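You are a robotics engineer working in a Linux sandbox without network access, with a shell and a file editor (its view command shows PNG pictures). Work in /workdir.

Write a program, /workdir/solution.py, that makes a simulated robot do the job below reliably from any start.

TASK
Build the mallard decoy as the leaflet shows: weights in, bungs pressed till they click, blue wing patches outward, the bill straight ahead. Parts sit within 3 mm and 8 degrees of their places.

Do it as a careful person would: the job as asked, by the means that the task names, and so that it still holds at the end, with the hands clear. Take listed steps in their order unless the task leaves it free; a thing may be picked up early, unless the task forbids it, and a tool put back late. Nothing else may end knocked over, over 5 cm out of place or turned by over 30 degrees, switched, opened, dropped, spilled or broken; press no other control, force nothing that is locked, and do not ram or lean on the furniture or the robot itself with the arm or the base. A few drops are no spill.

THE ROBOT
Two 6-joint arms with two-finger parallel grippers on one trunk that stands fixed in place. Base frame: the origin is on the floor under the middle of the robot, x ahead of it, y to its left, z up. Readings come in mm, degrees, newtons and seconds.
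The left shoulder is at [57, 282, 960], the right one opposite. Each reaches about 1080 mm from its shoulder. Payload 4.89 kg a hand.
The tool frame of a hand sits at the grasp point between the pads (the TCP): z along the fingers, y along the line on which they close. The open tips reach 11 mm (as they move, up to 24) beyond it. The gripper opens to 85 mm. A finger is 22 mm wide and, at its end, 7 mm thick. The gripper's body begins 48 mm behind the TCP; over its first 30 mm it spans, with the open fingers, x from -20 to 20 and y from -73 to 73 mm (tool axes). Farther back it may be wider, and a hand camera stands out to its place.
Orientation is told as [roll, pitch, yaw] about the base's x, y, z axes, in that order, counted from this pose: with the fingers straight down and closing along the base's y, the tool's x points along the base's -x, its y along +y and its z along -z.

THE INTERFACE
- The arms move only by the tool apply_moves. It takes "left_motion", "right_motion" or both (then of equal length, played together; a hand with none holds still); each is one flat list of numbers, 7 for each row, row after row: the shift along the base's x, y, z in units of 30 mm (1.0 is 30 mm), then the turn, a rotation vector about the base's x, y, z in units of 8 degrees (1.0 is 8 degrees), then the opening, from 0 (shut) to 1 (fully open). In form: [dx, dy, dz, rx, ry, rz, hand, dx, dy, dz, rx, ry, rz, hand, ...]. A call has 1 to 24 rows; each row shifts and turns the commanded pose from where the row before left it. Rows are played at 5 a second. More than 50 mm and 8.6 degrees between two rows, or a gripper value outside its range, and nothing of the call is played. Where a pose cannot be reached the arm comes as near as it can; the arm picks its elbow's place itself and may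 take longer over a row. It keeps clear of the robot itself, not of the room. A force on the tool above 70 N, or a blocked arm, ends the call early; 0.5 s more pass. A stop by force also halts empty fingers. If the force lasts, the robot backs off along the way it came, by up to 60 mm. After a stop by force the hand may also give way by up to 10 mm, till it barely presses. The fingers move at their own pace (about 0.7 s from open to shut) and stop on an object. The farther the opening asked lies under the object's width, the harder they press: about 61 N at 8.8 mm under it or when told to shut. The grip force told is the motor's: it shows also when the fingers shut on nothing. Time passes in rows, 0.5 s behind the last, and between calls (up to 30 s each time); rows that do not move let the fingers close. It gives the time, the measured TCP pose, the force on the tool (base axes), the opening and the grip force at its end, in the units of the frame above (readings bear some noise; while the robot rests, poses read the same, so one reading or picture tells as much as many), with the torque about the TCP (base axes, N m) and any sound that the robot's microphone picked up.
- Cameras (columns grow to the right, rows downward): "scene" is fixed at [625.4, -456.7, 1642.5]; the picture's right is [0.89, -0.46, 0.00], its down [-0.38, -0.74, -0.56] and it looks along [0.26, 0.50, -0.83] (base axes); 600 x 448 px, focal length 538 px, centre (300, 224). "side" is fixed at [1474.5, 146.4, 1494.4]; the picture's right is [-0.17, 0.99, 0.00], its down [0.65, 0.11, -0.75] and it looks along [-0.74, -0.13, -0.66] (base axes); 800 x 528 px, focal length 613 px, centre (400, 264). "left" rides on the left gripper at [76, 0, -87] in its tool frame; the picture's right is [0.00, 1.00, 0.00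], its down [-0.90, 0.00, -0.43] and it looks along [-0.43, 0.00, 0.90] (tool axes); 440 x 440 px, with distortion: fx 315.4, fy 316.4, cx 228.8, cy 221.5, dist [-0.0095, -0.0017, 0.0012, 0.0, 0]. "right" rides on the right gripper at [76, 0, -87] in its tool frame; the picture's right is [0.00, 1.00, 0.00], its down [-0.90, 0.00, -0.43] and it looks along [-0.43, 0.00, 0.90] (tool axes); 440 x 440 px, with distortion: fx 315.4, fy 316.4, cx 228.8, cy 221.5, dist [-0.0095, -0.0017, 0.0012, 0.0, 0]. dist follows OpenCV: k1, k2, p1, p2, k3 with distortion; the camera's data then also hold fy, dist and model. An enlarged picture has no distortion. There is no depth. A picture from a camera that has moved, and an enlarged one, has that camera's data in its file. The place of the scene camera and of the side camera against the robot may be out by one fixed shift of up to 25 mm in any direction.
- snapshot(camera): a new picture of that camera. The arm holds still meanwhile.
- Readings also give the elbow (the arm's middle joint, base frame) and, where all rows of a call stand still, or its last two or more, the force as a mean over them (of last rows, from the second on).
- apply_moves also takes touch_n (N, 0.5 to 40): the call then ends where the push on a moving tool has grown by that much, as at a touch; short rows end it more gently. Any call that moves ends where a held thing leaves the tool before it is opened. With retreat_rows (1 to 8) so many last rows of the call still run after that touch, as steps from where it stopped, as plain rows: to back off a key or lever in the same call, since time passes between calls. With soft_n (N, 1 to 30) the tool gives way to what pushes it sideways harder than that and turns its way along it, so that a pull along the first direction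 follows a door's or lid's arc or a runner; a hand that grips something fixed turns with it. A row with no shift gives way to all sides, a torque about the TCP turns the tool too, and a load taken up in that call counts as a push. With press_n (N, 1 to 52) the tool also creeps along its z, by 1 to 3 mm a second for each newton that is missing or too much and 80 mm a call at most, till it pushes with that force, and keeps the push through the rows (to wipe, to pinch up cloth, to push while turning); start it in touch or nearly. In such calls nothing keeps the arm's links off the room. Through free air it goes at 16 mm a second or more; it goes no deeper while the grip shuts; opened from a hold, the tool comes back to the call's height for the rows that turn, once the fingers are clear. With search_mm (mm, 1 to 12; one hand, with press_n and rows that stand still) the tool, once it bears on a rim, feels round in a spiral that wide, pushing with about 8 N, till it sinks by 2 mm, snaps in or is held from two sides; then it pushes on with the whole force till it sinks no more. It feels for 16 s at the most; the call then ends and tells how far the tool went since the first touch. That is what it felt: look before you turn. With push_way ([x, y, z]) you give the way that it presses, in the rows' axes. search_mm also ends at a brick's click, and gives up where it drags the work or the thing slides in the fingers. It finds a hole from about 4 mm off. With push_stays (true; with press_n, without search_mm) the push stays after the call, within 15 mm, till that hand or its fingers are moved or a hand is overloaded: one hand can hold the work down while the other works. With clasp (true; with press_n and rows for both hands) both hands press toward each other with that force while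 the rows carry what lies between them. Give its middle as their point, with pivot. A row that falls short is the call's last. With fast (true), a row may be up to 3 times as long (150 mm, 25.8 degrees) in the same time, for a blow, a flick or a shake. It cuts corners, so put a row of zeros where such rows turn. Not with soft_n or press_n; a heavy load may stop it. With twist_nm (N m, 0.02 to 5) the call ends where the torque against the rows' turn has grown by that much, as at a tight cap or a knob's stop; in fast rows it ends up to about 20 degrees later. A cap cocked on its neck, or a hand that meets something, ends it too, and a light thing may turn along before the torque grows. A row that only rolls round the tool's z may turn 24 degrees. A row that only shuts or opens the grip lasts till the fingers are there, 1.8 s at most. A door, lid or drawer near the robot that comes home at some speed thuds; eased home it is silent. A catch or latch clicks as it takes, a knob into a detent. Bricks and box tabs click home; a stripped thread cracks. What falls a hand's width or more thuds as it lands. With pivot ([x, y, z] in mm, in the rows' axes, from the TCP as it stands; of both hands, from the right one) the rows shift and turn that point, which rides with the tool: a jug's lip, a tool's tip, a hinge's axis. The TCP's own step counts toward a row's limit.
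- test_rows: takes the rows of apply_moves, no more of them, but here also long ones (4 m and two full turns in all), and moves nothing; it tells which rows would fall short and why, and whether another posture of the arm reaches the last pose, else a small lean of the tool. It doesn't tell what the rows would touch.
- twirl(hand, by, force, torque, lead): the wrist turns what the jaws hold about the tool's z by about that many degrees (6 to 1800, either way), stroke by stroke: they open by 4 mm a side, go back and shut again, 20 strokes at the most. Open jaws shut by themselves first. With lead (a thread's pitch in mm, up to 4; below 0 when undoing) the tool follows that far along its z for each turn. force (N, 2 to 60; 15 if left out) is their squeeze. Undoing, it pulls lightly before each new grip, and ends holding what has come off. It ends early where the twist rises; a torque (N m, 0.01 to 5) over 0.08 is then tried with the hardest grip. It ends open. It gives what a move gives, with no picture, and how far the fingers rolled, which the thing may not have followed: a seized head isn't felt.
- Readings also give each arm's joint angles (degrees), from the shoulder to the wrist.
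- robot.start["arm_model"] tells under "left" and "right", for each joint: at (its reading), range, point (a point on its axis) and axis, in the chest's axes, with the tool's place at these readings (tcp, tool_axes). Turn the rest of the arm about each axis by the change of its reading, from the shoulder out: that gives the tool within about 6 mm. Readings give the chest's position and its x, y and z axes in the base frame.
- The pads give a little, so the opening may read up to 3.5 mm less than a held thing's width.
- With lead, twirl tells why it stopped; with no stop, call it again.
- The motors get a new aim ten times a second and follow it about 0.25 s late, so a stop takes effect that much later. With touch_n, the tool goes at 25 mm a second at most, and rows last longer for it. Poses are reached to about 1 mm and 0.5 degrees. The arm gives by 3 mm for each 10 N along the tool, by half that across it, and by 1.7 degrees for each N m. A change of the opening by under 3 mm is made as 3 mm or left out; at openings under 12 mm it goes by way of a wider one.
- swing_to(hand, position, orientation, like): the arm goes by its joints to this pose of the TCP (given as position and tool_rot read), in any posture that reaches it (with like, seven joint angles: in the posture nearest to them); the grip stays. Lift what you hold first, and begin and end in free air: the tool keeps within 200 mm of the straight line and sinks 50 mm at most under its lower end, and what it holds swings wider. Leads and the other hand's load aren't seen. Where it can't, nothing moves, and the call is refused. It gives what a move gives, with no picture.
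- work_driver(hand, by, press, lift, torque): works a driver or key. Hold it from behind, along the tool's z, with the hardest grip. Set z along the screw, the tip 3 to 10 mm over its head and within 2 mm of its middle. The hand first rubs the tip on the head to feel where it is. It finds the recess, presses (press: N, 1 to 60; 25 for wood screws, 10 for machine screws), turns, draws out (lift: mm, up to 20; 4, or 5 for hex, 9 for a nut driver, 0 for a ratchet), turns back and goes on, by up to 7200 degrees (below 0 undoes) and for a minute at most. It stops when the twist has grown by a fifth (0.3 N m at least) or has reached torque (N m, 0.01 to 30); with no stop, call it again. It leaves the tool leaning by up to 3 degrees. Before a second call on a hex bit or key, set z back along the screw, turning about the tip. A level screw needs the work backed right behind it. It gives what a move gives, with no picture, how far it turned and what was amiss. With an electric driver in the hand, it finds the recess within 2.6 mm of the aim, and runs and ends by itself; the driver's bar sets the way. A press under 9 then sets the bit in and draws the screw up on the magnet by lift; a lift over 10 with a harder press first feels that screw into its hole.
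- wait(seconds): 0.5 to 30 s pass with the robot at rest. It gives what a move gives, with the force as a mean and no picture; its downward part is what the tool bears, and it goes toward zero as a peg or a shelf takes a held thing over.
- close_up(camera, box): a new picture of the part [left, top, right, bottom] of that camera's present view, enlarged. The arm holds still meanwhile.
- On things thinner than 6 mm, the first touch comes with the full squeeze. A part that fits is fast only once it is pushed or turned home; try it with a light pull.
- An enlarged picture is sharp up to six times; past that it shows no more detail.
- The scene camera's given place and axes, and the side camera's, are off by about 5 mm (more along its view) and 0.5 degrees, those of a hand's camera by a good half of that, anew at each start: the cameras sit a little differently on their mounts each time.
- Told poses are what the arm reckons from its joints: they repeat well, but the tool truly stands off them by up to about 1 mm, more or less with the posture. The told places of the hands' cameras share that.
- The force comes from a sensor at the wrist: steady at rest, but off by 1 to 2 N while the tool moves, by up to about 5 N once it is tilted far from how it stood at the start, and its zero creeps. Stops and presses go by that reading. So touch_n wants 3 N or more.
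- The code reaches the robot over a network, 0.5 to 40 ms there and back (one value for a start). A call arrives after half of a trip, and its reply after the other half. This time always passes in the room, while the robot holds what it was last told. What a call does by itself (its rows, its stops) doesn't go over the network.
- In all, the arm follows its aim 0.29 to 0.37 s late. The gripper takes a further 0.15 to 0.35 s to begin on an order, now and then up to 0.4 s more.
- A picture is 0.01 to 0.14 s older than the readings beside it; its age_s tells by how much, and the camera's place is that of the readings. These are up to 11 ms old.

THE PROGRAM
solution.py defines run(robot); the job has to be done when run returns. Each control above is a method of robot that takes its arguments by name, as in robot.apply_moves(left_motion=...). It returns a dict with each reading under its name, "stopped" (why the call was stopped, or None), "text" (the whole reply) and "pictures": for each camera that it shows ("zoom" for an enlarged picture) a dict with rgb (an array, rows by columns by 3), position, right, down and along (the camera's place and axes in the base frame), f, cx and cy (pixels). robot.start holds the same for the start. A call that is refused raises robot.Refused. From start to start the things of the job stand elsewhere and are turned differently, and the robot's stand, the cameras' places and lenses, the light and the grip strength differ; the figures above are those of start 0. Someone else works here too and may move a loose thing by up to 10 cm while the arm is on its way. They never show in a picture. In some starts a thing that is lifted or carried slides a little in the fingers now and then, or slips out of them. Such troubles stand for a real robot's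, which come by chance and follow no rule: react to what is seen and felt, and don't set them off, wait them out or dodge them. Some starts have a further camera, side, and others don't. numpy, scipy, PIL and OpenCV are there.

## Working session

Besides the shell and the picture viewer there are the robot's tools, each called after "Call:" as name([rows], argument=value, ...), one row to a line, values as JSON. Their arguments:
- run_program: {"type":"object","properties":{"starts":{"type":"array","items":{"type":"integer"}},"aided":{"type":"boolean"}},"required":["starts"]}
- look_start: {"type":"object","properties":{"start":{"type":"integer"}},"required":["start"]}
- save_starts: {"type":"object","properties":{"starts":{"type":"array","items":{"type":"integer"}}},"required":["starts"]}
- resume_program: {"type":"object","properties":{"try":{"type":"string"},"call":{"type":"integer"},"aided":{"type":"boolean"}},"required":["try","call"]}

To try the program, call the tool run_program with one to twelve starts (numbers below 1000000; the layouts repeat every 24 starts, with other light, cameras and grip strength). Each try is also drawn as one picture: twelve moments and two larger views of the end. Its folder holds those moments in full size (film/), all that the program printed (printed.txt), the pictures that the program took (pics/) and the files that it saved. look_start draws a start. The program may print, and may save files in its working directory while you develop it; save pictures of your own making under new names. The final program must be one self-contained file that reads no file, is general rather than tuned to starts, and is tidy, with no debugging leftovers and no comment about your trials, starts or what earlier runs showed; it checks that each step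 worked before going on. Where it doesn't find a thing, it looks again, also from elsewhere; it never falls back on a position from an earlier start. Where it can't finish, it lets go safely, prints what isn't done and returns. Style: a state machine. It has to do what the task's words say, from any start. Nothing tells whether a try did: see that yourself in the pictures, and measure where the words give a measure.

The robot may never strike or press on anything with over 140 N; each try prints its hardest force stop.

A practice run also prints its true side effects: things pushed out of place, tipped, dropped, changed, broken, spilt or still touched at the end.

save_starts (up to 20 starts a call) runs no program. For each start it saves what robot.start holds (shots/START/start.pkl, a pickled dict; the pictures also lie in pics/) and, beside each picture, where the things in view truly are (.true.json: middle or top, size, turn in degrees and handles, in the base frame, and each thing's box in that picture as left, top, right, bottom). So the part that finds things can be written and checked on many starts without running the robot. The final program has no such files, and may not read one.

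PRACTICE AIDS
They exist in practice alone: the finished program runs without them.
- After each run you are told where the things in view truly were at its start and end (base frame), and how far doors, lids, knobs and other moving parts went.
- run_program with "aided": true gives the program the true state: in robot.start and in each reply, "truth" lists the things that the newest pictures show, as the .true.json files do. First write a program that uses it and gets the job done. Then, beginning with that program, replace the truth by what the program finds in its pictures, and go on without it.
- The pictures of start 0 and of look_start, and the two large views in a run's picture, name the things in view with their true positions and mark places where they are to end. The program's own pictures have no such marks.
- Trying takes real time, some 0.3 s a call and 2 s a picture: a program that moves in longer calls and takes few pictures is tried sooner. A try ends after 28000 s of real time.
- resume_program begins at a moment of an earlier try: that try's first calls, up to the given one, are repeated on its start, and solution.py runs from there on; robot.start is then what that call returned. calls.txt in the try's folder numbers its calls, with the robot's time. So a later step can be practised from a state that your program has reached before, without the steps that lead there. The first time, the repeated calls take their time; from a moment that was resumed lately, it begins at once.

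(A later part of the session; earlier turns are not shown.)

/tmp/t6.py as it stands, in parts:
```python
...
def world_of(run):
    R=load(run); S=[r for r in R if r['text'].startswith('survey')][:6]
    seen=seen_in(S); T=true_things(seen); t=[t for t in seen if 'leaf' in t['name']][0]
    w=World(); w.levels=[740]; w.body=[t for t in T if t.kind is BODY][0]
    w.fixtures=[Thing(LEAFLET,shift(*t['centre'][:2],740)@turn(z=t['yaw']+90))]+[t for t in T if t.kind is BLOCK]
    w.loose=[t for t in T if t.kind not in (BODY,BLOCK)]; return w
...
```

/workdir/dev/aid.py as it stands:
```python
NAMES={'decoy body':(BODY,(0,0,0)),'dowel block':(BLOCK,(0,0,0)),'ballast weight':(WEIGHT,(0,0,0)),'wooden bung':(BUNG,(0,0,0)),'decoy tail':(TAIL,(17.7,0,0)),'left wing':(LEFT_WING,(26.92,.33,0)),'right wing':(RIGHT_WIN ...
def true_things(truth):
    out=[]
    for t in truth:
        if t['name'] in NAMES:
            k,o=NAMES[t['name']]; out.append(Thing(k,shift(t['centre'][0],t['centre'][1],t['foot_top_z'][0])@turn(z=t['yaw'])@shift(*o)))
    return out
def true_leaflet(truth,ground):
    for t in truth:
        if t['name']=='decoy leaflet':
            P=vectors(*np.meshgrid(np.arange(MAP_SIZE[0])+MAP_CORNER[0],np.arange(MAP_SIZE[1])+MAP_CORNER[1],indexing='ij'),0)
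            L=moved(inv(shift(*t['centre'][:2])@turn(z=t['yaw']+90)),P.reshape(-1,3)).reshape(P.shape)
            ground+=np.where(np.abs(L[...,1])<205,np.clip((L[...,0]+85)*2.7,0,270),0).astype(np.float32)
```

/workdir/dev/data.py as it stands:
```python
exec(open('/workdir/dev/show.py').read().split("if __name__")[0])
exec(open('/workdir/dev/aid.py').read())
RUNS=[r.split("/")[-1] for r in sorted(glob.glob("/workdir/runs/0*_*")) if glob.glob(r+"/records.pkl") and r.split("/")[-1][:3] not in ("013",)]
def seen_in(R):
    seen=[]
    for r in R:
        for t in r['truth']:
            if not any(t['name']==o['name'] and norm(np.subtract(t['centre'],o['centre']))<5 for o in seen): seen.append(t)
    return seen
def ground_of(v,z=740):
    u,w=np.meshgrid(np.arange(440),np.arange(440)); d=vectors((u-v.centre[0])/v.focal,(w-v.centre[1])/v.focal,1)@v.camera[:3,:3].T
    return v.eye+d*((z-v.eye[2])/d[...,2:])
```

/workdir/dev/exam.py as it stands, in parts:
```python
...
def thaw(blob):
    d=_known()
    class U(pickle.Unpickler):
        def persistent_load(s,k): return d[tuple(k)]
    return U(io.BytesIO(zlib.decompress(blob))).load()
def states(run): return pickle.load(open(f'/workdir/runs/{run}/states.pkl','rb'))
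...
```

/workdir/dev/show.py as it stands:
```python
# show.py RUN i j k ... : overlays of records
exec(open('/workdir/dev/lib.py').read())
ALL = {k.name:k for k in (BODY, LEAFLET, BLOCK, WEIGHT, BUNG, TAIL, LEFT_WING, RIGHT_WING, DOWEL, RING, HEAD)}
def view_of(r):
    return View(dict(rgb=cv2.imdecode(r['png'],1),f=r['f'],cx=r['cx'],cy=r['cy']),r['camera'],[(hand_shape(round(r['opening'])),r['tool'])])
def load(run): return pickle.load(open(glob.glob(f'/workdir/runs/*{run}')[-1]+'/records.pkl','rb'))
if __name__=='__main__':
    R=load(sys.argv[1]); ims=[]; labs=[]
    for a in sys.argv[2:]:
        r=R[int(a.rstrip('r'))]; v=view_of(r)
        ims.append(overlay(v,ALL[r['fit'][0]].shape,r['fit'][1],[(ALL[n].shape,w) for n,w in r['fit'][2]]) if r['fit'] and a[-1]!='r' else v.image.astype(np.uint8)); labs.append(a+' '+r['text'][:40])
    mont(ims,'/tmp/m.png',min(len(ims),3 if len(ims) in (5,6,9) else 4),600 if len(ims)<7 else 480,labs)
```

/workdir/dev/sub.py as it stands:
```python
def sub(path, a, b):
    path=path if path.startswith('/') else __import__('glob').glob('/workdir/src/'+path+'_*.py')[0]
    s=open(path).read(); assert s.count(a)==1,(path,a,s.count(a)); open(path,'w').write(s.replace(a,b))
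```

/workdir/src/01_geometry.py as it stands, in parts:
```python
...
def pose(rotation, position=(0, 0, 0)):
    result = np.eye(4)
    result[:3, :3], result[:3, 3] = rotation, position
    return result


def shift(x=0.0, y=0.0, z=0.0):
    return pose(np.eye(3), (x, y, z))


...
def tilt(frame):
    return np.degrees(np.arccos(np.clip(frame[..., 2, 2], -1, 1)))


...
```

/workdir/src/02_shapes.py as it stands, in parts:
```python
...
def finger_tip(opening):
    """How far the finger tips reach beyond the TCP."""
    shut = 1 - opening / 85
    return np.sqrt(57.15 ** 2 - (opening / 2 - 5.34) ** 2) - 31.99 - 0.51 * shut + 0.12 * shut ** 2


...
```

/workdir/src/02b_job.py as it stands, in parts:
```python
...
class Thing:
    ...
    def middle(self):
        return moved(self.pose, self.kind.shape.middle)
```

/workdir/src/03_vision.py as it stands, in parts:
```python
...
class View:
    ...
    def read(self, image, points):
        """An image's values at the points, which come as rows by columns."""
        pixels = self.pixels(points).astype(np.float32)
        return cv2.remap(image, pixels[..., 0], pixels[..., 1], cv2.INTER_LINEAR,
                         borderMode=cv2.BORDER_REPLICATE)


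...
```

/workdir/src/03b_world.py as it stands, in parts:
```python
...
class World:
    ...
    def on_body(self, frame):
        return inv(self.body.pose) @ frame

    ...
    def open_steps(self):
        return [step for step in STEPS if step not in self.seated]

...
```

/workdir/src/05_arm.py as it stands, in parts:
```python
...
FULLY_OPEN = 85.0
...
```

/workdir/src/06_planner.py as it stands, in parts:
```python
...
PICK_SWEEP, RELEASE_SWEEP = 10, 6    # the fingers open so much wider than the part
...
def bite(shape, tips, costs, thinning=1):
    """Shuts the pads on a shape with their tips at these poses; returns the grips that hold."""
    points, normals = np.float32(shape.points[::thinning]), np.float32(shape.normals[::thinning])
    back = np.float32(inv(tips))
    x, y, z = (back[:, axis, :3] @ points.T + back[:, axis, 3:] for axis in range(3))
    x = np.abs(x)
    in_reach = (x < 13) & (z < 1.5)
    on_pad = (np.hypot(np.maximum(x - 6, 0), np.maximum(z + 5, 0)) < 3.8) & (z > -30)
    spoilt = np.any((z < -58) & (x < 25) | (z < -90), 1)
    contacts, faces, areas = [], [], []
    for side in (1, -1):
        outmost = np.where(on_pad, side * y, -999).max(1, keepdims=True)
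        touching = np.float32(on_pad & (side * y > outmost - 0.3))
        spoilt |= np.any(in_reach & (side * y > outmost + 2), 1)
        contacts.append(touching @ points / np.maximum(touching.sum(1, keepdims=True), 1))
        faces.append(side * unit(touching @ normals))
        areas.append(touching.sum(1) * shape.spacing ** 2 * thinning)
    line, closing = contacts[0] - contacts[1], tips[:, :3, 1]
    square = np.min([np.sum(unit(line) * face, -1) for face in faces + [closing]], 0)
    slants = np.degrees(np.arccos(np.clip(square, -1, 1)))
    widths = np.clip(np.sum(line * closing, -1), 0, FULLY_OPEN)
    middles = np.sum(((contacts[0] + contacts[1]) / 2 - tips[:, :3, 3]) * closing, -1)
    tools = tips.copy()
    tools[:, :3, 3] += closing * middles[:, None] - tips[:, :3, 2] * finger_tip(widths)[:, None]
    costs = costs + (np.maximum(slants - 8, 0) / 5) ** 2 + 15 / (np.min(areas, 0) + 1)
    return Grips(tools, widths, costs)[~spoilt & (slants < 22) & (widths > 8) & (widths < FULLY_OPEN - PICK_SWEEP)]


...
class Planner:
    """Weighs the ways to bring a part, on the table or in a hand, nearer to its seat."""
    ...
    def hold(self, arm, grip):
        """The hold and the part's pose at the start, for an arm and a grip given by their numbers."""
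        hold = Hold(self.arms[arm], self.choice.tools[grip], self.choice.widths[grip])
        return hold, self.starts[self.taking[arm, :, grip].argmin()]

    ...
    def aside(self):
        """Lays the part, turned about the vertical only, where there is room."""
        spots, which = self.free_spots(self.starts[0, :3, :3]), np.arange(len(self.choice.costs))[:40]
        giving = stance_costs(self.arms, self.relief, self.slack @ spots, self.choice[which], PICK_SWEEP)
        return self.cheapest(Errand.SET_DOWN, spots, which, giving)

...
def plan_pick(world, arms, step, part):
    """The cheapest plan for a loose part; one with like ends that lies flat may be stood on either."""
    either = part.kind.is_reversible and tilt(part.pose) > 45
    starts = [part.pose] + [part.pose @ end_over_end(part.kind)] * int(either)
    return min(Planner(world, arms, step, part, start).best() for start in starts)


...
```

```bash
cd /workdir; cat > /tmp/h.py <<'EOF'
exec(open('/workdir/dev/exam.py').read())
for run in [r for r in RUNS if r[:3] in ('017','018','019','020')]:
    S=states(run); calls=sorted(S); log=open(f'runs/{run}/log.txt').read() if glob.glob(f'runs/{run}/log.txt') else open(f'runs/{run}/printed.txt').read()
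    for c,n in zip(calls,calls[1:]):
        if S[c][0]!='HAND_OVER': continue
        b=thaw(S[c][1]); j=b.job; k=b.arm.load.kind
        def desc(h):
            g=h.grip; tip=g@shift(z=finger_tip(h.width)); r=bite(k.shape,tip[None],np.zeros(1))
            return f"w {h.width:.1f} close {g[:3,1]} along {g[:3,2]} tip {tip[:3,3]} c {r.costs}"
        print(run,c,k.name,'->',S[n][0]); print('     giver',desc(j.hold)); print('     taker',desc(j.taker), 'goal',Thing(k,j.goal).middle(), 'tilt',round(tilt(j.goal)))
EOF
python3 /tmp/h.py; grep -n -A16 "== HAND_OVER bung" runs/020_start18/log.txt | cut -c1-200
```

```text
019_start48 148 weight -> CARRY
     giver w 17.7 close [-0.01 -1.   -0.02] along [-0.96  0.    0.27] tip [-3.79  0.03  3.15] c [0.36]
     taker w 17.3 close [-0.26  0.97  0.  ] along [ 0.25  0.07 -0.97] tip [-2.47 -0.66 23.85] c [0.64] goal [720.04   1.24 956.22] tilt 46
019_start48 297 bung -> CARRY
     giver w 23.7 close [-0.5   0.87  0.  ] along [-0.43 -0.25  0.87] tip [-6.06 -3.54 13.22] c [0.86]
     taker w 23.8 close [0.87 0.5  0.  ] along [-0.17  0.3  -0.94] tip [-1.63  2.82 12.86] c [0.5] goal [720.52   3.43 960.69] tilt 75
019_start49 186 bung -> RECOVER
     giver w 23.5 close [ 0.5  -0.87 -0.01] along [-0.41 -0.25  0.88] tip [-4.89 -2.87 13.66] c [1.02]
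     taker w 23.8 close [-0.87 -0.5   0.  ] along [-0.17  0.3  -0.94] tip [-1.63  2.82 12.86] c [0.5] goal [722.66  -4.29 962.1 ] tilt 93
019_start50 224 bung -> CARRY
     giver w 23.6 close [-0.5   0.87  0.01] along [-0.43 -0.25  0.87] tip [-7.13 -4.09 13.66] c [0.74]
     taker w 23.8 close [-0.87 -0.5   0.  ] along [ 0.17 -0.3  -0.94] tip [ 1.63 -2.82 12.86] c [0.5] goal [803.1    4.19 962.61] tilt 92
019_start50 450 left wing -> CARRY
     giver w 36.4 close [ 0.01  1.   -0.02] along [-0.49  0.02  0.87] tip [-42.33  -1.21   3.37] c []
     taker w 40.8 close [-0.02  1.    0.  ] along [-0.09 -0.   -1.  ] tip [-5.18 -0.05  2.53] c [0.11] goal [719.03   9.36 972.12] tilt 94
019_start58 222 bung -> CARRY
     giver w 24.1 close [-0.87 -0.5  -0.  ] along [ 0.25 -0.43  0.87] tip [ 3.39 -5.82 13.49] c [0.86]
     taker w 23.8 close [ 0.5  -0.87  0.  ] along [-0.3  -0.17 -0.94] tip [-2.82 -1.63 12.86] c [0.5] goal [720.61   3.55 959.86] tilt 75
020_start18 267 bung -> RECOVER
     giver w 23.6 close [ 0.5   0.86 -0.  ] along [-0.44  0.25  0.86] tip [-7.38  4.26 13.13] c [0.91]
     taker w 23.8 close [-0.87  0.5   0.  ] along [-0.17 -0.3  -0.94] tip [-1.63 -2.82 12.86] c [0.5] goal [803.     3.97 963.73] tilt 92
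020_start18 466 right wing -> CARRY
     giver w 36.4 close [-0.01  1.    0.  ] along [0.26 0.   0.96] tip [-38.28   1.14  10.87] c [1.63]
     taker w 40.8 close [0.02 1.   0.  ] along [ 0.26 -0.01 -0.97] tip [-0.7  -0.04  3.74] c [0.12] goal [721.5   -5.71 985.49] tilt 75
020_start18 473 right wing -> CARRY
     giver w 36.0 close [0.04 1.   0.01] along [ 0.26 -0.02  0.96] tip [-41.6    1.61  10.98] c [1.14]
     taker w 40.8 close [0.02 1.   0.  ] along [ 0.26 -0.01 -0.97] tip [-0.7  -0.04  3.74] c [0.12] goal [721.86  -6.02 983.79] tilt 75
020_start18 687 head -> CARRY
     giver w 62.8 close [-0.  0. -1.] along [ 0.7   0.71 -0.  ] tip [ 5.43  9.23 31.34] c [1.01]
     taker w 43.3 close [0. 1. 0.] along [-0.5   0.   -0.87] tip [19.03  0.03 22.64] c [1.07] goal [726.62  16.19 974.87] tilt 41
020_start18 694 head -> CARRY
     giver w 62.8 close [-0. -0. -1.] along [ 0.75  0.66 -0.  ] tip [ 7.04  9.81 31.27] c [1.11]
     taker w 43.3 close [ 0. -1. -0.] along [-0.5   0.   -0.87] tip [19.03  0.03 22.64] c [1.07] goal [726.04  15.77 974.5 ] tilt 39
020_start19 365 right wing -> CARRY
     giver w 36.4 close [ 0. -1.  0.] along [0.5  0.   0.86] tip [-36.79   1.28  11.3 ] c [1.63]
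     taker w 40.8 close [-0.02 -1.    0.  ] along [ 0.17 -0.   -0.98] tip [-1.73 -0.02  3.11] c [0.12] goal [717.18  -4.1  982.71] tilt 96
020_start19 459 dowel -> CARRY
     giver w 11.9 close [ 0.   -1.    0.01] along [-0.97 -0.    0.26] tip [-1.63  0.08 12.22] c [1.09]
     taker w 11.8 close [-0. -1.  0.] along [ 0.09 -0.   -1.  ] tip [ 1.46 -0.   32.53] c [0.22] goal [719.21  -1.79 971.25] tilt 50
020_start48 260 bung -> CARRY
     giver w 19.2 close [ 0.06  0.01 -1.  ] along [-0.99 -0.09 -0.06] tip [ 2.54 -8.28  9.16] c [0.45]
     taker w 23.8 close [-0.5  -0.87  0.  ] along [ 0.43 -0.25 -0.87] tip [-1.94  1.11  5.29] c [0.26] goal [717.18  -1.8  954.02] tilt 35
020_start48 353 tail -> CARRY
     giver w 49.2 close [0.01 1.   0.  ] along [ 0.5  -0.01  0.86] tip [-5.9  -0.1  15.58] c [0.52]
     taker w 70.1 close [ 1. -0.  0.] along [ 0.  0. -1.] tip [-17.62  -3.03   6.  ] c [] goal [722.59  -3.85 968.84] tilt 61
020_start48 534 dowel -> CARRY
     giver w 50.1 close [-0.  0.  1.] along [ 0.99 -0.12  0.  ] tip [ 1.04  6.05 24.99] c [0.79]
     taker w 11.8 close [-0.26 -0.97  0.  ] along [-0.48  0.13 -0.87] tip [ 4.54 -1.2  10.6 ] c [0.47] goal [718.16  -1.02 978.23] tilt 31
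020_start49 257 tail -> CARRY
     giver w 26.4 close [-0.21  0.   -0.98] along [-0.69 -0.71  0.15] tip [ 1.92 -8.85 11.97] c [1.64]
     taker w 49.7 close [0. 1. 0.] along [ 0.34  0.   -0.94] tip [1.3  0.01 4.36] c [0.52] goal [699.76  -8.29 954.86] tilt 45
020_start53 267 bung -> CARRY
     giver w 23.8 close [ 0.26 -0.97  0.  ] along [0.48 0.13 0.87] tip [ 7.89  2.09 12.27] c [1.91]
     taker w 23.8 close [0.97 0.26 0.  ] along [-0.09  0.33 -0.94] tip [-0.84  3.15 12.86] c [0.5] goal [802.92   3.55 961.36] tilt 92
020_start53 346 tail -> RECOVER
     giver w 49.7 close [-0.  1. -0.] along [0.5  0.   0.87] tip [-6.83 -0.04 15.21] c [0.71]
     taker w 70.1 close [-1.  0.  0.] along [ 0.  0. -1.] tip [-17.62   0.97   6.  ] c [] goal [716.69  -4.83 963.51] tilt 91
020_start55 226 bung -> CARRY
     giver w 23.9 close [-0.5   0.87  0.  ] along [-0.43 -0.25  0.87] tip [-6.56 -3.65 13.9 ] c [0.74]
     taker w 23.8 close [0.87 0.5  0.  ] along [ 0.17 -0.3  -0.94] tip [ 1.63 -2.82 12.86] c [0.5] goal [723.05   4.33 962.45] tilt 92
020_start57 239 bung -> CARRY
     giver w 24.0 close [ 0.5   0.86 -0.01] along [ 0.45 -0.26  0.86] tip [ 5.39 -3.18 13.04] c [1.2]
     taker w 23.8 close [-0.87  0.5   0.  ] along [ 0.17  0.3  -0.94] tip [ 1.63  2.82 12.86] c [0.5] goal [722.83   4.1  961.7 ] tilt 92
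020_start58 225 bung -> CARRY
     giver w 18.9 close [ 0. -0.  1.] along [-0.71  0.71  0.  ] tip [-3.1  -6.79  9.48] c [0.41]
     taker w 23.8 close [-0.97 -0.26  0.  ] along [ 0.13 -0.48 -0.87] tip [-0.58  2.16  5.29] c [0.26] goal [718.86  -2.62 953.71] tilt 35
020_start60 205 bung -> CARRY
     giver w 23.5 close [ 0.26  0.96 -0.  ] along [ 0.69 -0.18  0.7 ] tip [ 7.   -1.87 11.06] c [0.86]
     taker w 23.8 close [-0.97  0.26  0.  ] along [-0.09 -0.33 -0.94] tip [-0.84 -3.15 12.86] c [0.5] goal [719.62   3.48 958.12] tilt 73
298:== HAND_OVER bung   [call 267 t 643.3 cpu 142]
299-      !! stopped: stopped in row 20 (left hand): the held thing left the tool; the commanded pose is now the measured one
300-      ~~ heard: thud
301-== RECOVER bung   [call 268 t 648.8 cpu 142]
302-== SURVEY bung   [call 269 t 650.6 cpu 142]
303-    #102 survey
304-    #103 survey
305-    #104 survey
306-    #105 survey
307-    #106 survey
308-    #107 survey
309-    #108 survey
310-    #109 survey
311-    body found q 0.83 support 0.76 n 1245 at [ 911.03  -59.57  740.7     0.     -0.   -114.98] from [ 910.99  -58.5   740.92   -0.     -0.   -114.52]
312-    leaflet q 0.63 support 0.99 n 172 at [1177.3    88.71  740.92   -0.     -0.     -3.85] from [1172.34   66.51  740.92    0.      0.     -4.9 ]
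313-    found dowel block q 0.86 s 8817 at [ 708.64 -195.58  750.92] tilt 0 True
314-    found bung q 0.77 s 1358 at [641.39  81.75 756.05] tilt 127 True
```

```bash
cd /workdir; for d in runs/01[4-9]* runs/020*; do f=$d/log.txt; [ -f $f ] || f=$d/printed.txt; awk -v r=$d '/^==/{s=$2" "$3" "$4" "$5" "$6} /left the tool/{print r, s, $0; want=1} want&&/examined: .* at /{print "        ", $0; want=0}' $f | cut -c1-150 | sed 's/the held thing left the tool.*//' ; done | grep -v 020_start58
```

```text
runs/014_start0 CARRY dowel [call 184 t       !! stopped: stopped in row 18 (left hand): 
runs/014_start0 CARRY dowel [call 184 t     carried: stopped in row 18 (left hand): 
runs/014_start1 CARRY tail [call 116 t       !! stopped: stopped in row 7 (left hand): 
runs/014_start1 CARRY tail [call 116 t     carried: stopped in row 7 (left hand): 
runs/014_start2 SURVEY right wing [call 175       !! stopped: stopped in row 3 (right hand): 
runs/015_start30 PLAN weight [call 33 t       !! stopped: stopped in row 2 (right hand): 
runs/015_start31 PLAN weight [call 33 t       !! stopped: stopped in row 7 (left hand): 
runs/015_start31 PLAN weight [call 33 t       !! stopped: stopped in row 2 (left hand): 
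runs/015_start32 PLAN weight [call 33 t       !! stopped: stopped in row 5 (left hand): 
runs/015_start32 PLAN weight [call 33 t       !! stopped: stopped in row 12 (left hand): 
runs/015_start40 PLAN weight [call 33 t       !! stopped: stopped in row 2 (right hand): 
runs/017_start6 GRASP weight [call 102 t       !! stopped: stopped in row 1 (left hand): 
             examined: 0.59 n 665 at [829.82 323.88 755.36] tilt 2
runs/017_start6 SET_DOWN weight [call 257 t       !! stopped: stopped in row 7 (left hand): 
runs/018_start12 CARRY ring [call 202 t       !! stopped: stopped in row 24 (left hand): 
             examined: 0.71 n 940 at [927.4  155.07 818.02] tilt 39
runs/018_start12 GRASP head [call 258 t       !! stopped: stopped in row 6 (right hand): 
             examined: 0.78 n 659 at [ 996.96 -133.71  767.  ] tilt 18
runs/018_start14 GRASP weight [call 41 t       !! stopped: stopped in row 5 (left hand): 
             examined: 0.74 n 680 at [800.6  412.8  754.48] tilt 0
runs/018_start6 GRASP weight [call 41 t       !! stopped: stopped in row 6 (left hand): 
             examined: 0.84 n 687 at [736.35 390.12 748.59] tilt 90
runs/018_start6 GRASP right wing [call 216       !! stopped: stopped in row 6 (right hand): 
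             examined: 0.75 n 565 at [ 823.78 -296.59  753.55] tilt 0
runs/018_start6 CARRY dowel [call 289 t       !! stopped: stopped in row 8 (left hand): 
             examined: 0.81 n 761 at [791.12 -55.26 745.51] tilt 90
runs/019_start49 HAND_OVER bung [call 186 t       !! stopped: stopped in row 16 (right hand): 
             examined: 0.77 n 1143 at [736.4  169.78 749.81] tilt 0
runs/019_start50 CARRY tail [call 302 t       !! stopped: stopped in row 8 (left hand): 
             examined: 0.80 n 559 at [808.16 345.07 755.41] tilt 1
runs/019_start50 GRASP left wing [call 370       !! stopped: stopped in row 5 (right hand): 
             examined: 0.63 n 604 at [ 786.72 -269.84  753.31] tilt 1
runs/020_start18 CARRY weight [call 147 t       !! stopped: stopped in row 6 (right hand): 
             examined: q 0.93 moved 0 0.79 n 730 at [773.14 171.12 748.34] tilt 90 of 12
runs/020_start18 HAND_OVER bung [call 267 t       !! stopped: stopped in row 20 (left hand): 
             examined: q 0.85 moved 3 0.86 n 937 at [642.14  80.35 752.32] tilt 71 of 45
runs/020_start19 CARRY bung [call 125 t       !! stopped: stopped in row 5 (right hand): 
             examined: q 0.77 moved 5 0.80 n 665 at [694.19 -22.01 750.48] tilt 180 of 45
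runs/020_start53 HAND_OVER tail [call 346 t       !! stopped: stopped in row 2 (right hand): 
             examined: q 0.77 moved 26 0.29 n 296 at [1079.84  193.27  755.98] tilt 142 of 19
             examined: q 0.74 moved 4 0.87 n 656 at [853.57 388.56 752.89] tilt 171 of 30
             examined: q 0.78 moved 10 0.94 n 603 at [821.2  400.44 752.84] tilt 171 of 31
             examined: q 0.81 moved 7 0.81 n 633 at [816.57 408.92 753.08] tilt 171 of 26
             examined: q 0.75 moved 3 0.82 n 651 at [811.74 423.35 753.05] tilt 171 of 29
             examined: q 0.76 moved 8 0.85 n 665 at [808.6  431.88 752.83] tilt 171 of 31
             examined: q 0.76 moved 6 0.78 n 661 at [805.71 465.86 752.96] tilt 171 of 29
```

```bash
cd /workdir; cat /tmp/t8.py; echo ------; cat /tmp/t6.py; ls shots | head -30
```

```text
import sys; ARG=sys.argv[1:]; sys.argv=sys.argv[:1]
exec(open('/tmp/t6.py').read())
def rest(kind,rot,xy,z=740):
    R=rot[:3,:3]; return pose(R,np.r_[np.array(xy)-(R@kind.shape.middle)[:2],z-np.min(kind.shape.points@R[2])])
CASES=[(WEIGHT,turn(y=90)),(DOWEL,turn(y=90)),(BUNG,turn(y=70)),(BUNG,turn(y=90)),(BUNG,turn(y=180)),(TAIL,turn(y=-39)),(TAIL,turn(y=-170)),(LEFT_WING,turn(x=161)),(LEFT_WING,turn(x=-154)),(RIGHT_WING,turn(y=-169)),(HEAD,turn(x=83)),(HEAD,turn(y=18)),(HEAD,turn(y=165))]
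if ARG:
  rng=np.random.default_rng(int(ARG[0]))
  for kind,rot in CASES[int(ARG[0])%2::2]:
    out=[f'{kind.name} {tilt(rot):.0f}:']; t0=time.time()
    for trial in range(int(ARG[1])):
        w=world_of(rng.choice(RUNS)); step=[s for s in STEPS if s.kind is kind][0]
        for s in STEPS[:STEPS.index(step)+1]:
            w.loose.remove([p for p in w.loose if p.kind is s.kind][0])
            if s is not step: w.seated[s]=s.seat()
        rel=w.relief()
        while True:
            p=Thing(kind,rest(kind,turn(z=rng.uniform(0,360))@rot,w.body.pose[:2,3]+rng.normal(size=2)*(100,170)-(50,0)))
            if rel.tight[cells(p.points())].max()<741 and 640<p.middle()[0]<1080: break
        w.loose.append(p); pl=plan_pick(w,arms,step,p)
        out.append(f"{str(pl.errand)[7:10]}{pl.cost:.0f}")
    print(' '.join(out),f'{(time.time()-t0)/int(ARG[1]):.1f}s',flush=True)
------
exec(open('/workdir/dev/data.py').read())
class Rb: start=pickle.load(open('/workdir/shots/0/start.pkl','rb'))
Rb.start.setdefault('stopped',None); Rb.start.setdefault('text','')
arms=[Arm(Rb,'left'),Arm(Rb,'right')]
def world_of(run):
    R=load(run); S=[r for r in R if r['text'].startswith('survey')][:6]
    seen=seen_in(S); T=true_things(seen); t=[t for t in seen if 'leaf' in t['name']][0]
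    w=World(); w.levels=[740]; w.body=[t for t in T if t.kind is BODY][0]
    w.fixtures=[Thing(LEAFLET,shift(*t['centre'][:2],740)@turn(z=t['yaw']+90))]+[t for t in T if t.kind is BLOCK]
    w.loose=[t for t in T if t.kind not in (BODY,BLOCK)]; return w
if __name__=='__main__' and len(sys.argv)>1:
  for run in RUNS[int(sys.argv[1])::2]:
    w=world_of(run); out=[run]; t0=time.time()
    for step in STEPS:
        ps=[(plan_pick(w,arms,step,p),p) for p in w.loose if p.kind is step.kind]
        pl,p=min(ps,key=lambda a:a[0].cost)
        out.append(f"{step.kind.name[:2]} {pl.hold.arm.name[0] if pl.hold else '-'}{'' if pl.errand is Errand.SEAT else '*'+str(pl.errand)[7:10]} {pl.cost:.0f}/{slope(pl.hold.grip) if pl.hold else 0:.0f}")
        w.loose.remove(p); w.seated[step]=step.seat()
    print(' | '.join(out),f'{time.time()-t0:.0f}s',flush=True)
0
1
10
11
12
13
14
15
16
17
18
19
2
3
4
5
6
7
8
9
```

```bash
cd /workdir; python3 - <<'EOF'
s=open('/tmp/t6.py').read()
s=s.replace("def world_of","RUNS=sorted({int(r.split('start')[1])%24:r for r in RUNS if r[:3] in ('016','017','018','019','020')}.values(),key=lambda r:int(r.split('start')[1])%24)\ndef world_of")
open('/tmp/t6.py','w').write(s)
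EOF
cp /tmp/t6.py dev/t6.py; cp /tmp/t8.py dev/t8.py
export OMP_NUM_THREADS=1; (python3 /tmp/t6.py 0 > /tmp/a0.txt 2>&1 &  python3 /tmp/t6.py 1 > /tmp/a1.txt 2>&1; wait); cat /tmp/a0.txt /tmp/a1.txt
cat > /tmp/e.py <<'EOF'
exec(open('/workdir/dev/sub.py').read())
sub('06','''in_reach = (x < 13) & (z < 1.5)''','''in_reach = (x < 13) & (z < 2.5)''')
sub('06','''np.maximum(z + 5, 0)) < 3.8)''','''np.maximum(z + 5, 0)) < 3)''')
sub('06','''side * y > outmost + 2)''','''side * y > outmost + 1.2)''')
sub('06','''(widths < FULLY_OPEN - PICK_SWEEP)''','''(widths < 66)''')
EOF
python3 /tmp/e.py;  (python3 /tmp/t6.py 0 > /tmp/b0.txt 2>&1 &  python3 /tmp/t6.py 1 > /tmp/b1.txt 2>&1; wait); echo; cat /tmp/b0.txt /tmp/b1.txt
```

```text
020_start48 | we l 0/0 | we l 0/0 | bu l 0/0 | bu l 3/15 | ta l 1/0 | le l 0/0 | ri r*SET 10/0 | do l 0/0 | ri l 0/0 | he r*SET 27/36 14s
Traceback (most recent call last):
  File "/tmp/t6.py", line 14, in <module>
    w=world_of(run); out=[run]; t0=time.time()
  File "/tmp/t6.py", line 8, in world_of
    seen=seen_in(S); T=true_things(seen); t=[t for t in seen if 'leaf' in t['name']][0]
                                            ~~~~~~~~~~~~~~~~~~~~~~~~~~~~~~~~~~~~~~~~^^^
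IndexError: list index out of range
020_start49 | we r 1/10 | we r 1/15 | bu r 2/10 | bu r 0/0 | ta l*SET 11/10 | le r 2/20 | ri r 2/7 | do r 0/0 | ri r 0/0 | he r 0/0 13s
020_start51 | we r 1/10 | we r 0/0 | bu r 2/10 | bu l 1/5 | ta l 0/0 | le r 3/7 | ri r 3/7 | do r 0/0 | ri l 2/20 | he l 17/45 8s
020_start53 | we l 1/10 | we l 1/15 | bu l 2/10 | bu l 2/10 | ta l 1/10 | le r 1/15 | ri r 2/7 | do r 0/0 | ri r 0/5 | he r 0/0 8s
Traceback (most recent call last):
  File "/tmp/t6.py", line 14, in <module>
    w=world_of(run); out=[run]; t0=time.time()
  File "/tmp/t6.py", line 8, in world_of
    seen=seen_in(S); T=true_things(seen); t=[t for t in seen if 'leaf' in t['name']][0]
                                            ~~~~~~~~~~~~~~~~~~~~~~~~~~~~~~~~~~~~~~~~^^^
IndexError: list index out of range

020_start48 | we l 0/0 | we l 0/0 | bu l 1/0 | bu l 3/15 | ta l 1/0 | le l 0/0 | ri r*SET 10/0 | do l 0/0 | ri l 0/0 | he r*SET 27/36 14s
Traceback (most recent call last):
  File "/tmp/t6.py", line 14, in <module>
    w=world_of(run); out=[run]; t0=time.time()
  File "/tmp/t6.py", line 8, in world_of
    seen=seen_in(S); T=true_things(seen); t=[t for t in seen if 'leaf' in t['name']][0]
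                                            ~~~~~~~~~~~~~~~~~~~~~~~~~~~~~~~~~~~~~~~~^^^
IndexError: list index out of range
020_start49 | we r 1/10 | we r 1/15 | bu r 2/10 | bu r 1/0 | ta l*SET 12/10 | le r 2/20 | ri r 2/7 | do r 0/0 | ri r 0/0 | he r 0/0 13s
020_start51 | we r 1/10 | we r 0/0 | bu r 2/10 | bu l 1/5 | ta l 0/0 | le r 3/7 | ri r 3/7 | do r 0/0 | ri l 2/20 | he l 17/45 7s
020_start53 | we l 1/10 | we l 1/15 | bu l 2/10 | bu l 2/10 | ta l 1/10 | le r 1/15 | ri r 3/0 | do r 0/0 | ri r 0/5 | he r 0/0 8s
Traceback (most recent call last):
  File "/tmp/t6.py", line 14, in <module>
    w=world_of(run); out=[run]; t0=time.time()
  File "/tmp/t6.py", line 8, in world_of
    seen=seen_in(S); T=true_things(seen); t=[t for t in seen if 'leaf' in t['name']][0]
                                            ~~~~~~~~~~~~~~~~~~~~~~~~~~~~~~~~~~~~~~~~^^^
IndexError: list index out of range
```

```bash
cd /workdir; python3 - <<'EOF'
s=open('/tmp/t6.py').read()
a=s.index('def world_of'); b=s.index("if __name__")
s=s[:a]+'''def world_of(run):
    S=states(run); w=thaw([S[c][1] for c in sorted(S) if S[c][0]=='FETCH'][0]).world; w.phantoms=[]; return w
'''+s[b:]
s=s.replace("dev/data.py","dev/exam.py").replace("        pl,p=min(ps","        if not ps: continue\n        pl,p=min(ps")
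open('/tmp/t6.py','w').write(s)
EOF
cp /tmp/t6.py dev/t6.py; export OMP_NUM_THREADS=1;  (python3 /tmp/t6.py 0 > /tmp/b0.txt 2>&1 &  python3 /tmp/t6.py 1 > /tmp/b1.txt 2>&1; wait); echo; cat /tmp/b0.txt /tmp/b1.txt;  (python3 /tmp/t8.py 0 6 > /tmp/c0.txt 2>&1 &  python3 /tmp/t8.py 1 6 > /tmp/c1.txt 2>&1; wait); cat /tmp/c0.txt /tmp/c1.txt
```

```text
020_start48 | we l 0/0 | we l 0/0 | bu l 1/0 | bu l 3/15 | ta l 0/0 | le l 0/0 | ri r*SET 10/0 | do l 0/0 | ri l 0/0 | he r*SET 27/36 14s
019_start50 | we l 0/5 | we l 0/0 | bu l 1/5 | bu l 1/0 | ta l 0/0 | le r*SET 8/0 | ri r 8/11 | do l 1/5 | ri l 2/20 | he r*SET 14/35 8s
017_start4 | we r 1/15 | we r 2/20 | bu r 3/15 | bu l 6/20 | ta l 4/30 | le r 9/11 | ri r 3/0 | do r 1/10 | ri r 1/10 | he r 4/16 7s
018_start6 | we l 0/0 | we l 1/10 | bu l 1/0 | bu l 2/10 | ta l 4/25 | le l 2/20 | ri r*SET 13/0 | do l 1/5 | ri l 0/0 | he r*SET 8/5 8s
018_start8 | we l 0/0 | we l 1/15 | bu l 1/0 | bu l 5/20 | ta l 1/5 | le r 1/15 | ri l 5/10 | do l 0/0 | ri l 0/0 | he r*SET 8/10 6s
020_start58 | we l 1/10 | we l 2/20 | bu l 2/10 | bu l 5/20 | ta l*SET 10/0 | le r 3/25 | ri r 13/40 | do l 1/10 | ri l 1/10 | he l 3/11 8s
020_start60 | we l 1/15 | we l 0/0 | bu l 3/10 | bu l 1/0 | ta l 3/11 | le r 6/35 | ri r 5/25 | do l 1/5 | ri l 1/10 | he r*SET 9/15 7s
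018_start14 | we l 0/0 | we l 3/25 | bu l 1/0 | bu l 8/25 | ta l 1/15 | le r 0/0 | ri r 3/5 | do r 0/0 | ri l 0/0 | he r 1/15 5s
018_start16 | we r 1/10 | we r 0/0 | bu r 2/10 | bu r 1/0 | ta l*SET 13/15 | le r 3/25 | ri r 3/5 | do r 0/0 | ri r 2/20 | he r 1/0 6s
020_start18 | we r 1/10 | we r 1/10 | bu r 2/10 | bu l 3/15 | ta l*SET 13/0 | le r 1/15 | ri r 3/11 | do r 0/0 | ri l 3/25 | he r 2/10 7s
020_start49 | we r 1/10 | we r 1/15 | bu r 2/10 | bu r 1/0 | ta l*SET 12/10 | le r 2/20 | ri r 3/7 | do r 0/0 | ri r 0/0 | he r 0/0 12s
020_start51 | we r 1/10 | we r 0/0 | bu r 2/10 | bu l 1/5 | ta l 0/0 | le r 3/7 | ri r 3/0 | do r 0/0 | ri l 2/20 | he l 19/36 6s
020_start53 | we l 1/10 | we l 1/15 | bu l 2/10 | bu l 2/10 | ta l 1/10 | le r 1/15 | ri r 3/0 | do r 0/0 | ri r 0/5 | he r 0/0 5s
020_start55 | we l 1/5 | we l 0/0 | bu l 1/5 | bu l 1/0 | ta l 19/30 | le l 1/5 | ri r 4/11 | do l 1/5 | ri l 1/5 | he r 3/25 5s
020_start57 | we r 0/0 | we l 2/15 | bu r 1/0 | bu l 3/15 | ta r 2/20 | le r 0/0 | ri r 3/5 | do l 1/5 | ri l 1/5 | he r 1/15 6s
018_start11 | we l 0/0 | we l 0/5 | bu l 1/0 | bu l 1/5 | ta l 0/0 | le l 1/15 | ri r 3/11 | do l 2/15 | ri l 1/15 | he r 7/40 5s
018_start13 | we l 2/20 | we l 1/10 | bu l 5/20 | bu l 2/10 | ta l 9/10 | le r 10/40 | ri r 5/21 | do r 2/15 | ri l 2/20 | he r 2/20 7s
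018_start15 | we l 0/5 | we l 7/40 | bu l 1/0 | bu l 3/10 | ta l*SET 13/5 | le r*SET 7/0 | ri l 6/25 | do l 0/0 | ri l 0/0 | he r*SET 7/0 8s
018_start17 | we r 1/15 | we l 1/10 | bu r 3/10 | bu -* inf/0 | ta l 0/0 | le l 8/40 | ri r 3/0 | do r 1/5 | ri l 4/30 | he r 9/35 6s
020_start19 | we r 1/15 | we l 0/5 | bu r 2/10 | bu r 1/0 | ta l 0/0 | le l 3/25 | ri r 3/7 | do r 0/0 | ri r 13/30 | he r*SET 42/24 8s
Still running in the background as job /tmp/bash_jobs.1000/4d6145fc08a3 (pid 7977).
```

```bash
sleep 120; cat /tmp/c0.txt /tmp/c1.txt; cat /tmp/bash_jobs.1000/4d6145fc08a3/rc
```

```text
weight 90: SEA10 SEA10 SEA13 SEA11 SEA10 SEA10 4.8s
bung 70: SEA13 HAN34 inf SEA13 SEA13 SEA14 2.1s
bung 180: HAN37 HAN33 HAN33 HAN42 HAN33 HAN33 2.2s
tail 170: HAN36 HAN36 HAN36 HAN36 HAN39 HAN42 2.6s
left wing 154: HAN35 HAN30 HAN30 HAN31 HAN30 HAN30 2.5scat: /tmp/bash_jobs.1000/4d6145fc08a3/rc: No such file or directory
```

```bash
kill -- -$(cat /tmp/bash_jobs.1000/4d6145fc08a3/pid); cd /workdir; sed -i 's/max()<741/max()<w.table+1/; s/rng.normal(size=2)\*(100,170)-(50,0)))/rng.normal(size=2)*(100,170)-(50,0),w.table))/' /tmp/t8.py; cp /tmp/t8.py dev/t8.py; export OMP_NUM_THREADS=1; (timeout 500 python3 /tmp/t8.py 0 10 > /tmp/c0.txt 2>&1 &  timeout 500 python3 /tmp/t8.py 1 10 > /tmp/c1.txt 2>&1; wait); cat /tmp/c0.txt /tmp/c1.txt
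```

```text
weight 90: SEA10 SEA10 SET19 SEA11 SEA10 SEA10 SEA10 SEA10 SEA10 SEA16 6.3s
bung 70: SEA13 SET22 SET19 HAN37 SEA13 SEA13 SEA13 HAN34 SET16 SEA13 2.9s
bung 180: HAN33 HAN33 HAN33 HAN34 HAN34 HAN40 HAN33 HAN33 HAN33 HAN33 3.4s
tail 170: HAN39 HAN36 HAN36 HAN36 HAN43 HAN40 HAN36 HAN36 HAN36 HAN36 3.8s
left wing 154: HAN30 HAN30 HAN31 HAN30 HAN30 HAN30 HAN30 HAN30 HAN30 HAN30 3.5s
head 83: HAN36 HAN39 HAN36 HAN39 HAN39 HAN36 HAN37 HAN42 HAN36 HAN36 3.8s
head 165: HAN29 HAN29 HAN30 HAN29 HAN29 HAN29 HAN32 HAN29 HAN29 HAN30 4.5s
dowel 90: SET22 SET22 SET18 HAN26 SET18 SET18 SET20 SET19 SET19 SET18 6.2s
bung 90: SET20 SET20 SET18 HAN38 HAN37 SET212 SET18 SET19 SET22 SET19 2.7s
tail 39: SEA13 SEA5 SEA5 SEA4 SEA7 SET12 SEA6 SEA4 SEA5 SEA6 2.7s
left wing 161: HAN29 HAN29 HAN32 HAN31 HAN29 HAN29 HAN32 HAN31 HAN29 HAN29 3.9s
right wing 169: HAN29 HAN29 HAN29 HAN32 HAN29 HAN29 HAN29 HAN30 HAN29 HAN29 3.6s
head 18: SEA3 SEA3 SEA6 SEA3 SEA3 SEA7 SEA3 SEA3 SEA5 SEA3 3.2s
```

```bash
cd /workdir; cat > /tmp/n.py <<'EOF'
exec(open('/tmp/t6.py').read())
for run,call in (('020_start51',170),('020_start57',328),('020_start60',509),('020_start60',474),('020_start58',309)):
    b=thaw(states(run)[call][1]); w=b.world; step=w.open_steps()[0]
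    part=[p for p in w.loose if p.kind is step.kind][0]
    pl=plan_pick(w,b.arms,step,part); print(run,part.kind.name,part.middle(),'axis',part.pose[:3,2],'on body',w.on_body(shift(*part.middle()))[:3,3],pl.errand,pl.cost, pl.hold and (pl.hold.width,pl.hold.grip[:3,1]))
    for o in sorted(w.loose,key=lambda o:norm(o.middle()-part.middle()))[1:3]:
        a=Planner(w,b.arms,step,o,o.pose).aside()
        w.loose.remove(o); pl=plan_pick(w,b.arms,step,part); w.loose.append(o)
        print('    without',o.kind.name,f'{norm(o.middle()-part.middle()):.0f}',pl.errand,pl.cost,'aside',a.errand,a.cost)
EOF
python3 /tmp/n.py
```

```text
020_start51 bung [951.9    2.87 751.11] axis [-0.35  0.87  0.35] on body [-19.87  81.68  11.68] None inf None
    without head 49 None inf aside Errand.SET_DOWN 19.066752077445887
    without tail 208 None inf aside Errand.SET_DOWN 0.4545454680919661
020_start57 left wing [ 759.08 -393.11  750.27] axis [-0.26  0.19 -0.95] on body [-326.63   41.23    9.71] Errand.HAND_OVER 39.8744350244315 (np.float64(38.82786695265837), array([ 0.  ,  0.98, -0.21]))
    without right wing 41 Errand.HAND_OVER 30.208917678600862 aside Errand.SET_DOWN inf
    without dowel 189 Errand.HAND_OVER 39.8744350244315 aside Errand.SET_DOWN 0.24291497468948364
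020_start60 ring [894.38  55.81 805.83] axis [-0.    0.01  1.  ] on body [51.51  0.79 65.78] None inf None
    without head 232 None inf aside Errand.SET_DOWN 1.107633879078231
020_start60 ring [886.41  48.84 806.22] axis [0.01 0.01 1.  ] on body [61.13 -3.61 66.17] Errand.SEAT 22.191392070597267 (np.float64(39.634935974989645), array([0.  , 1.  , 0.09]))
    without head 229 Errand.SEAT 22.191392070597267 aside Errand.SET_DOWN 1.107633879078231
020_start58 tail [858.15 387.68 752.93] axis [-0.13  0.07 -0.99] on body [382.11  67.24  13.8 ] Errand.HAND_OVER 36.07768622237819 (np.float64(48.2748908996582), array([0., 1., 0.]))
    without head 326 Errand.HAND_OVER 36.07768622237819 aside Errand.SET_DOWN 0.19480518996715546
    without ring 382 Errand.HAND_OVER 36.07768622237819 aside Errand.SET_DOWN 0.3658536672592163
```

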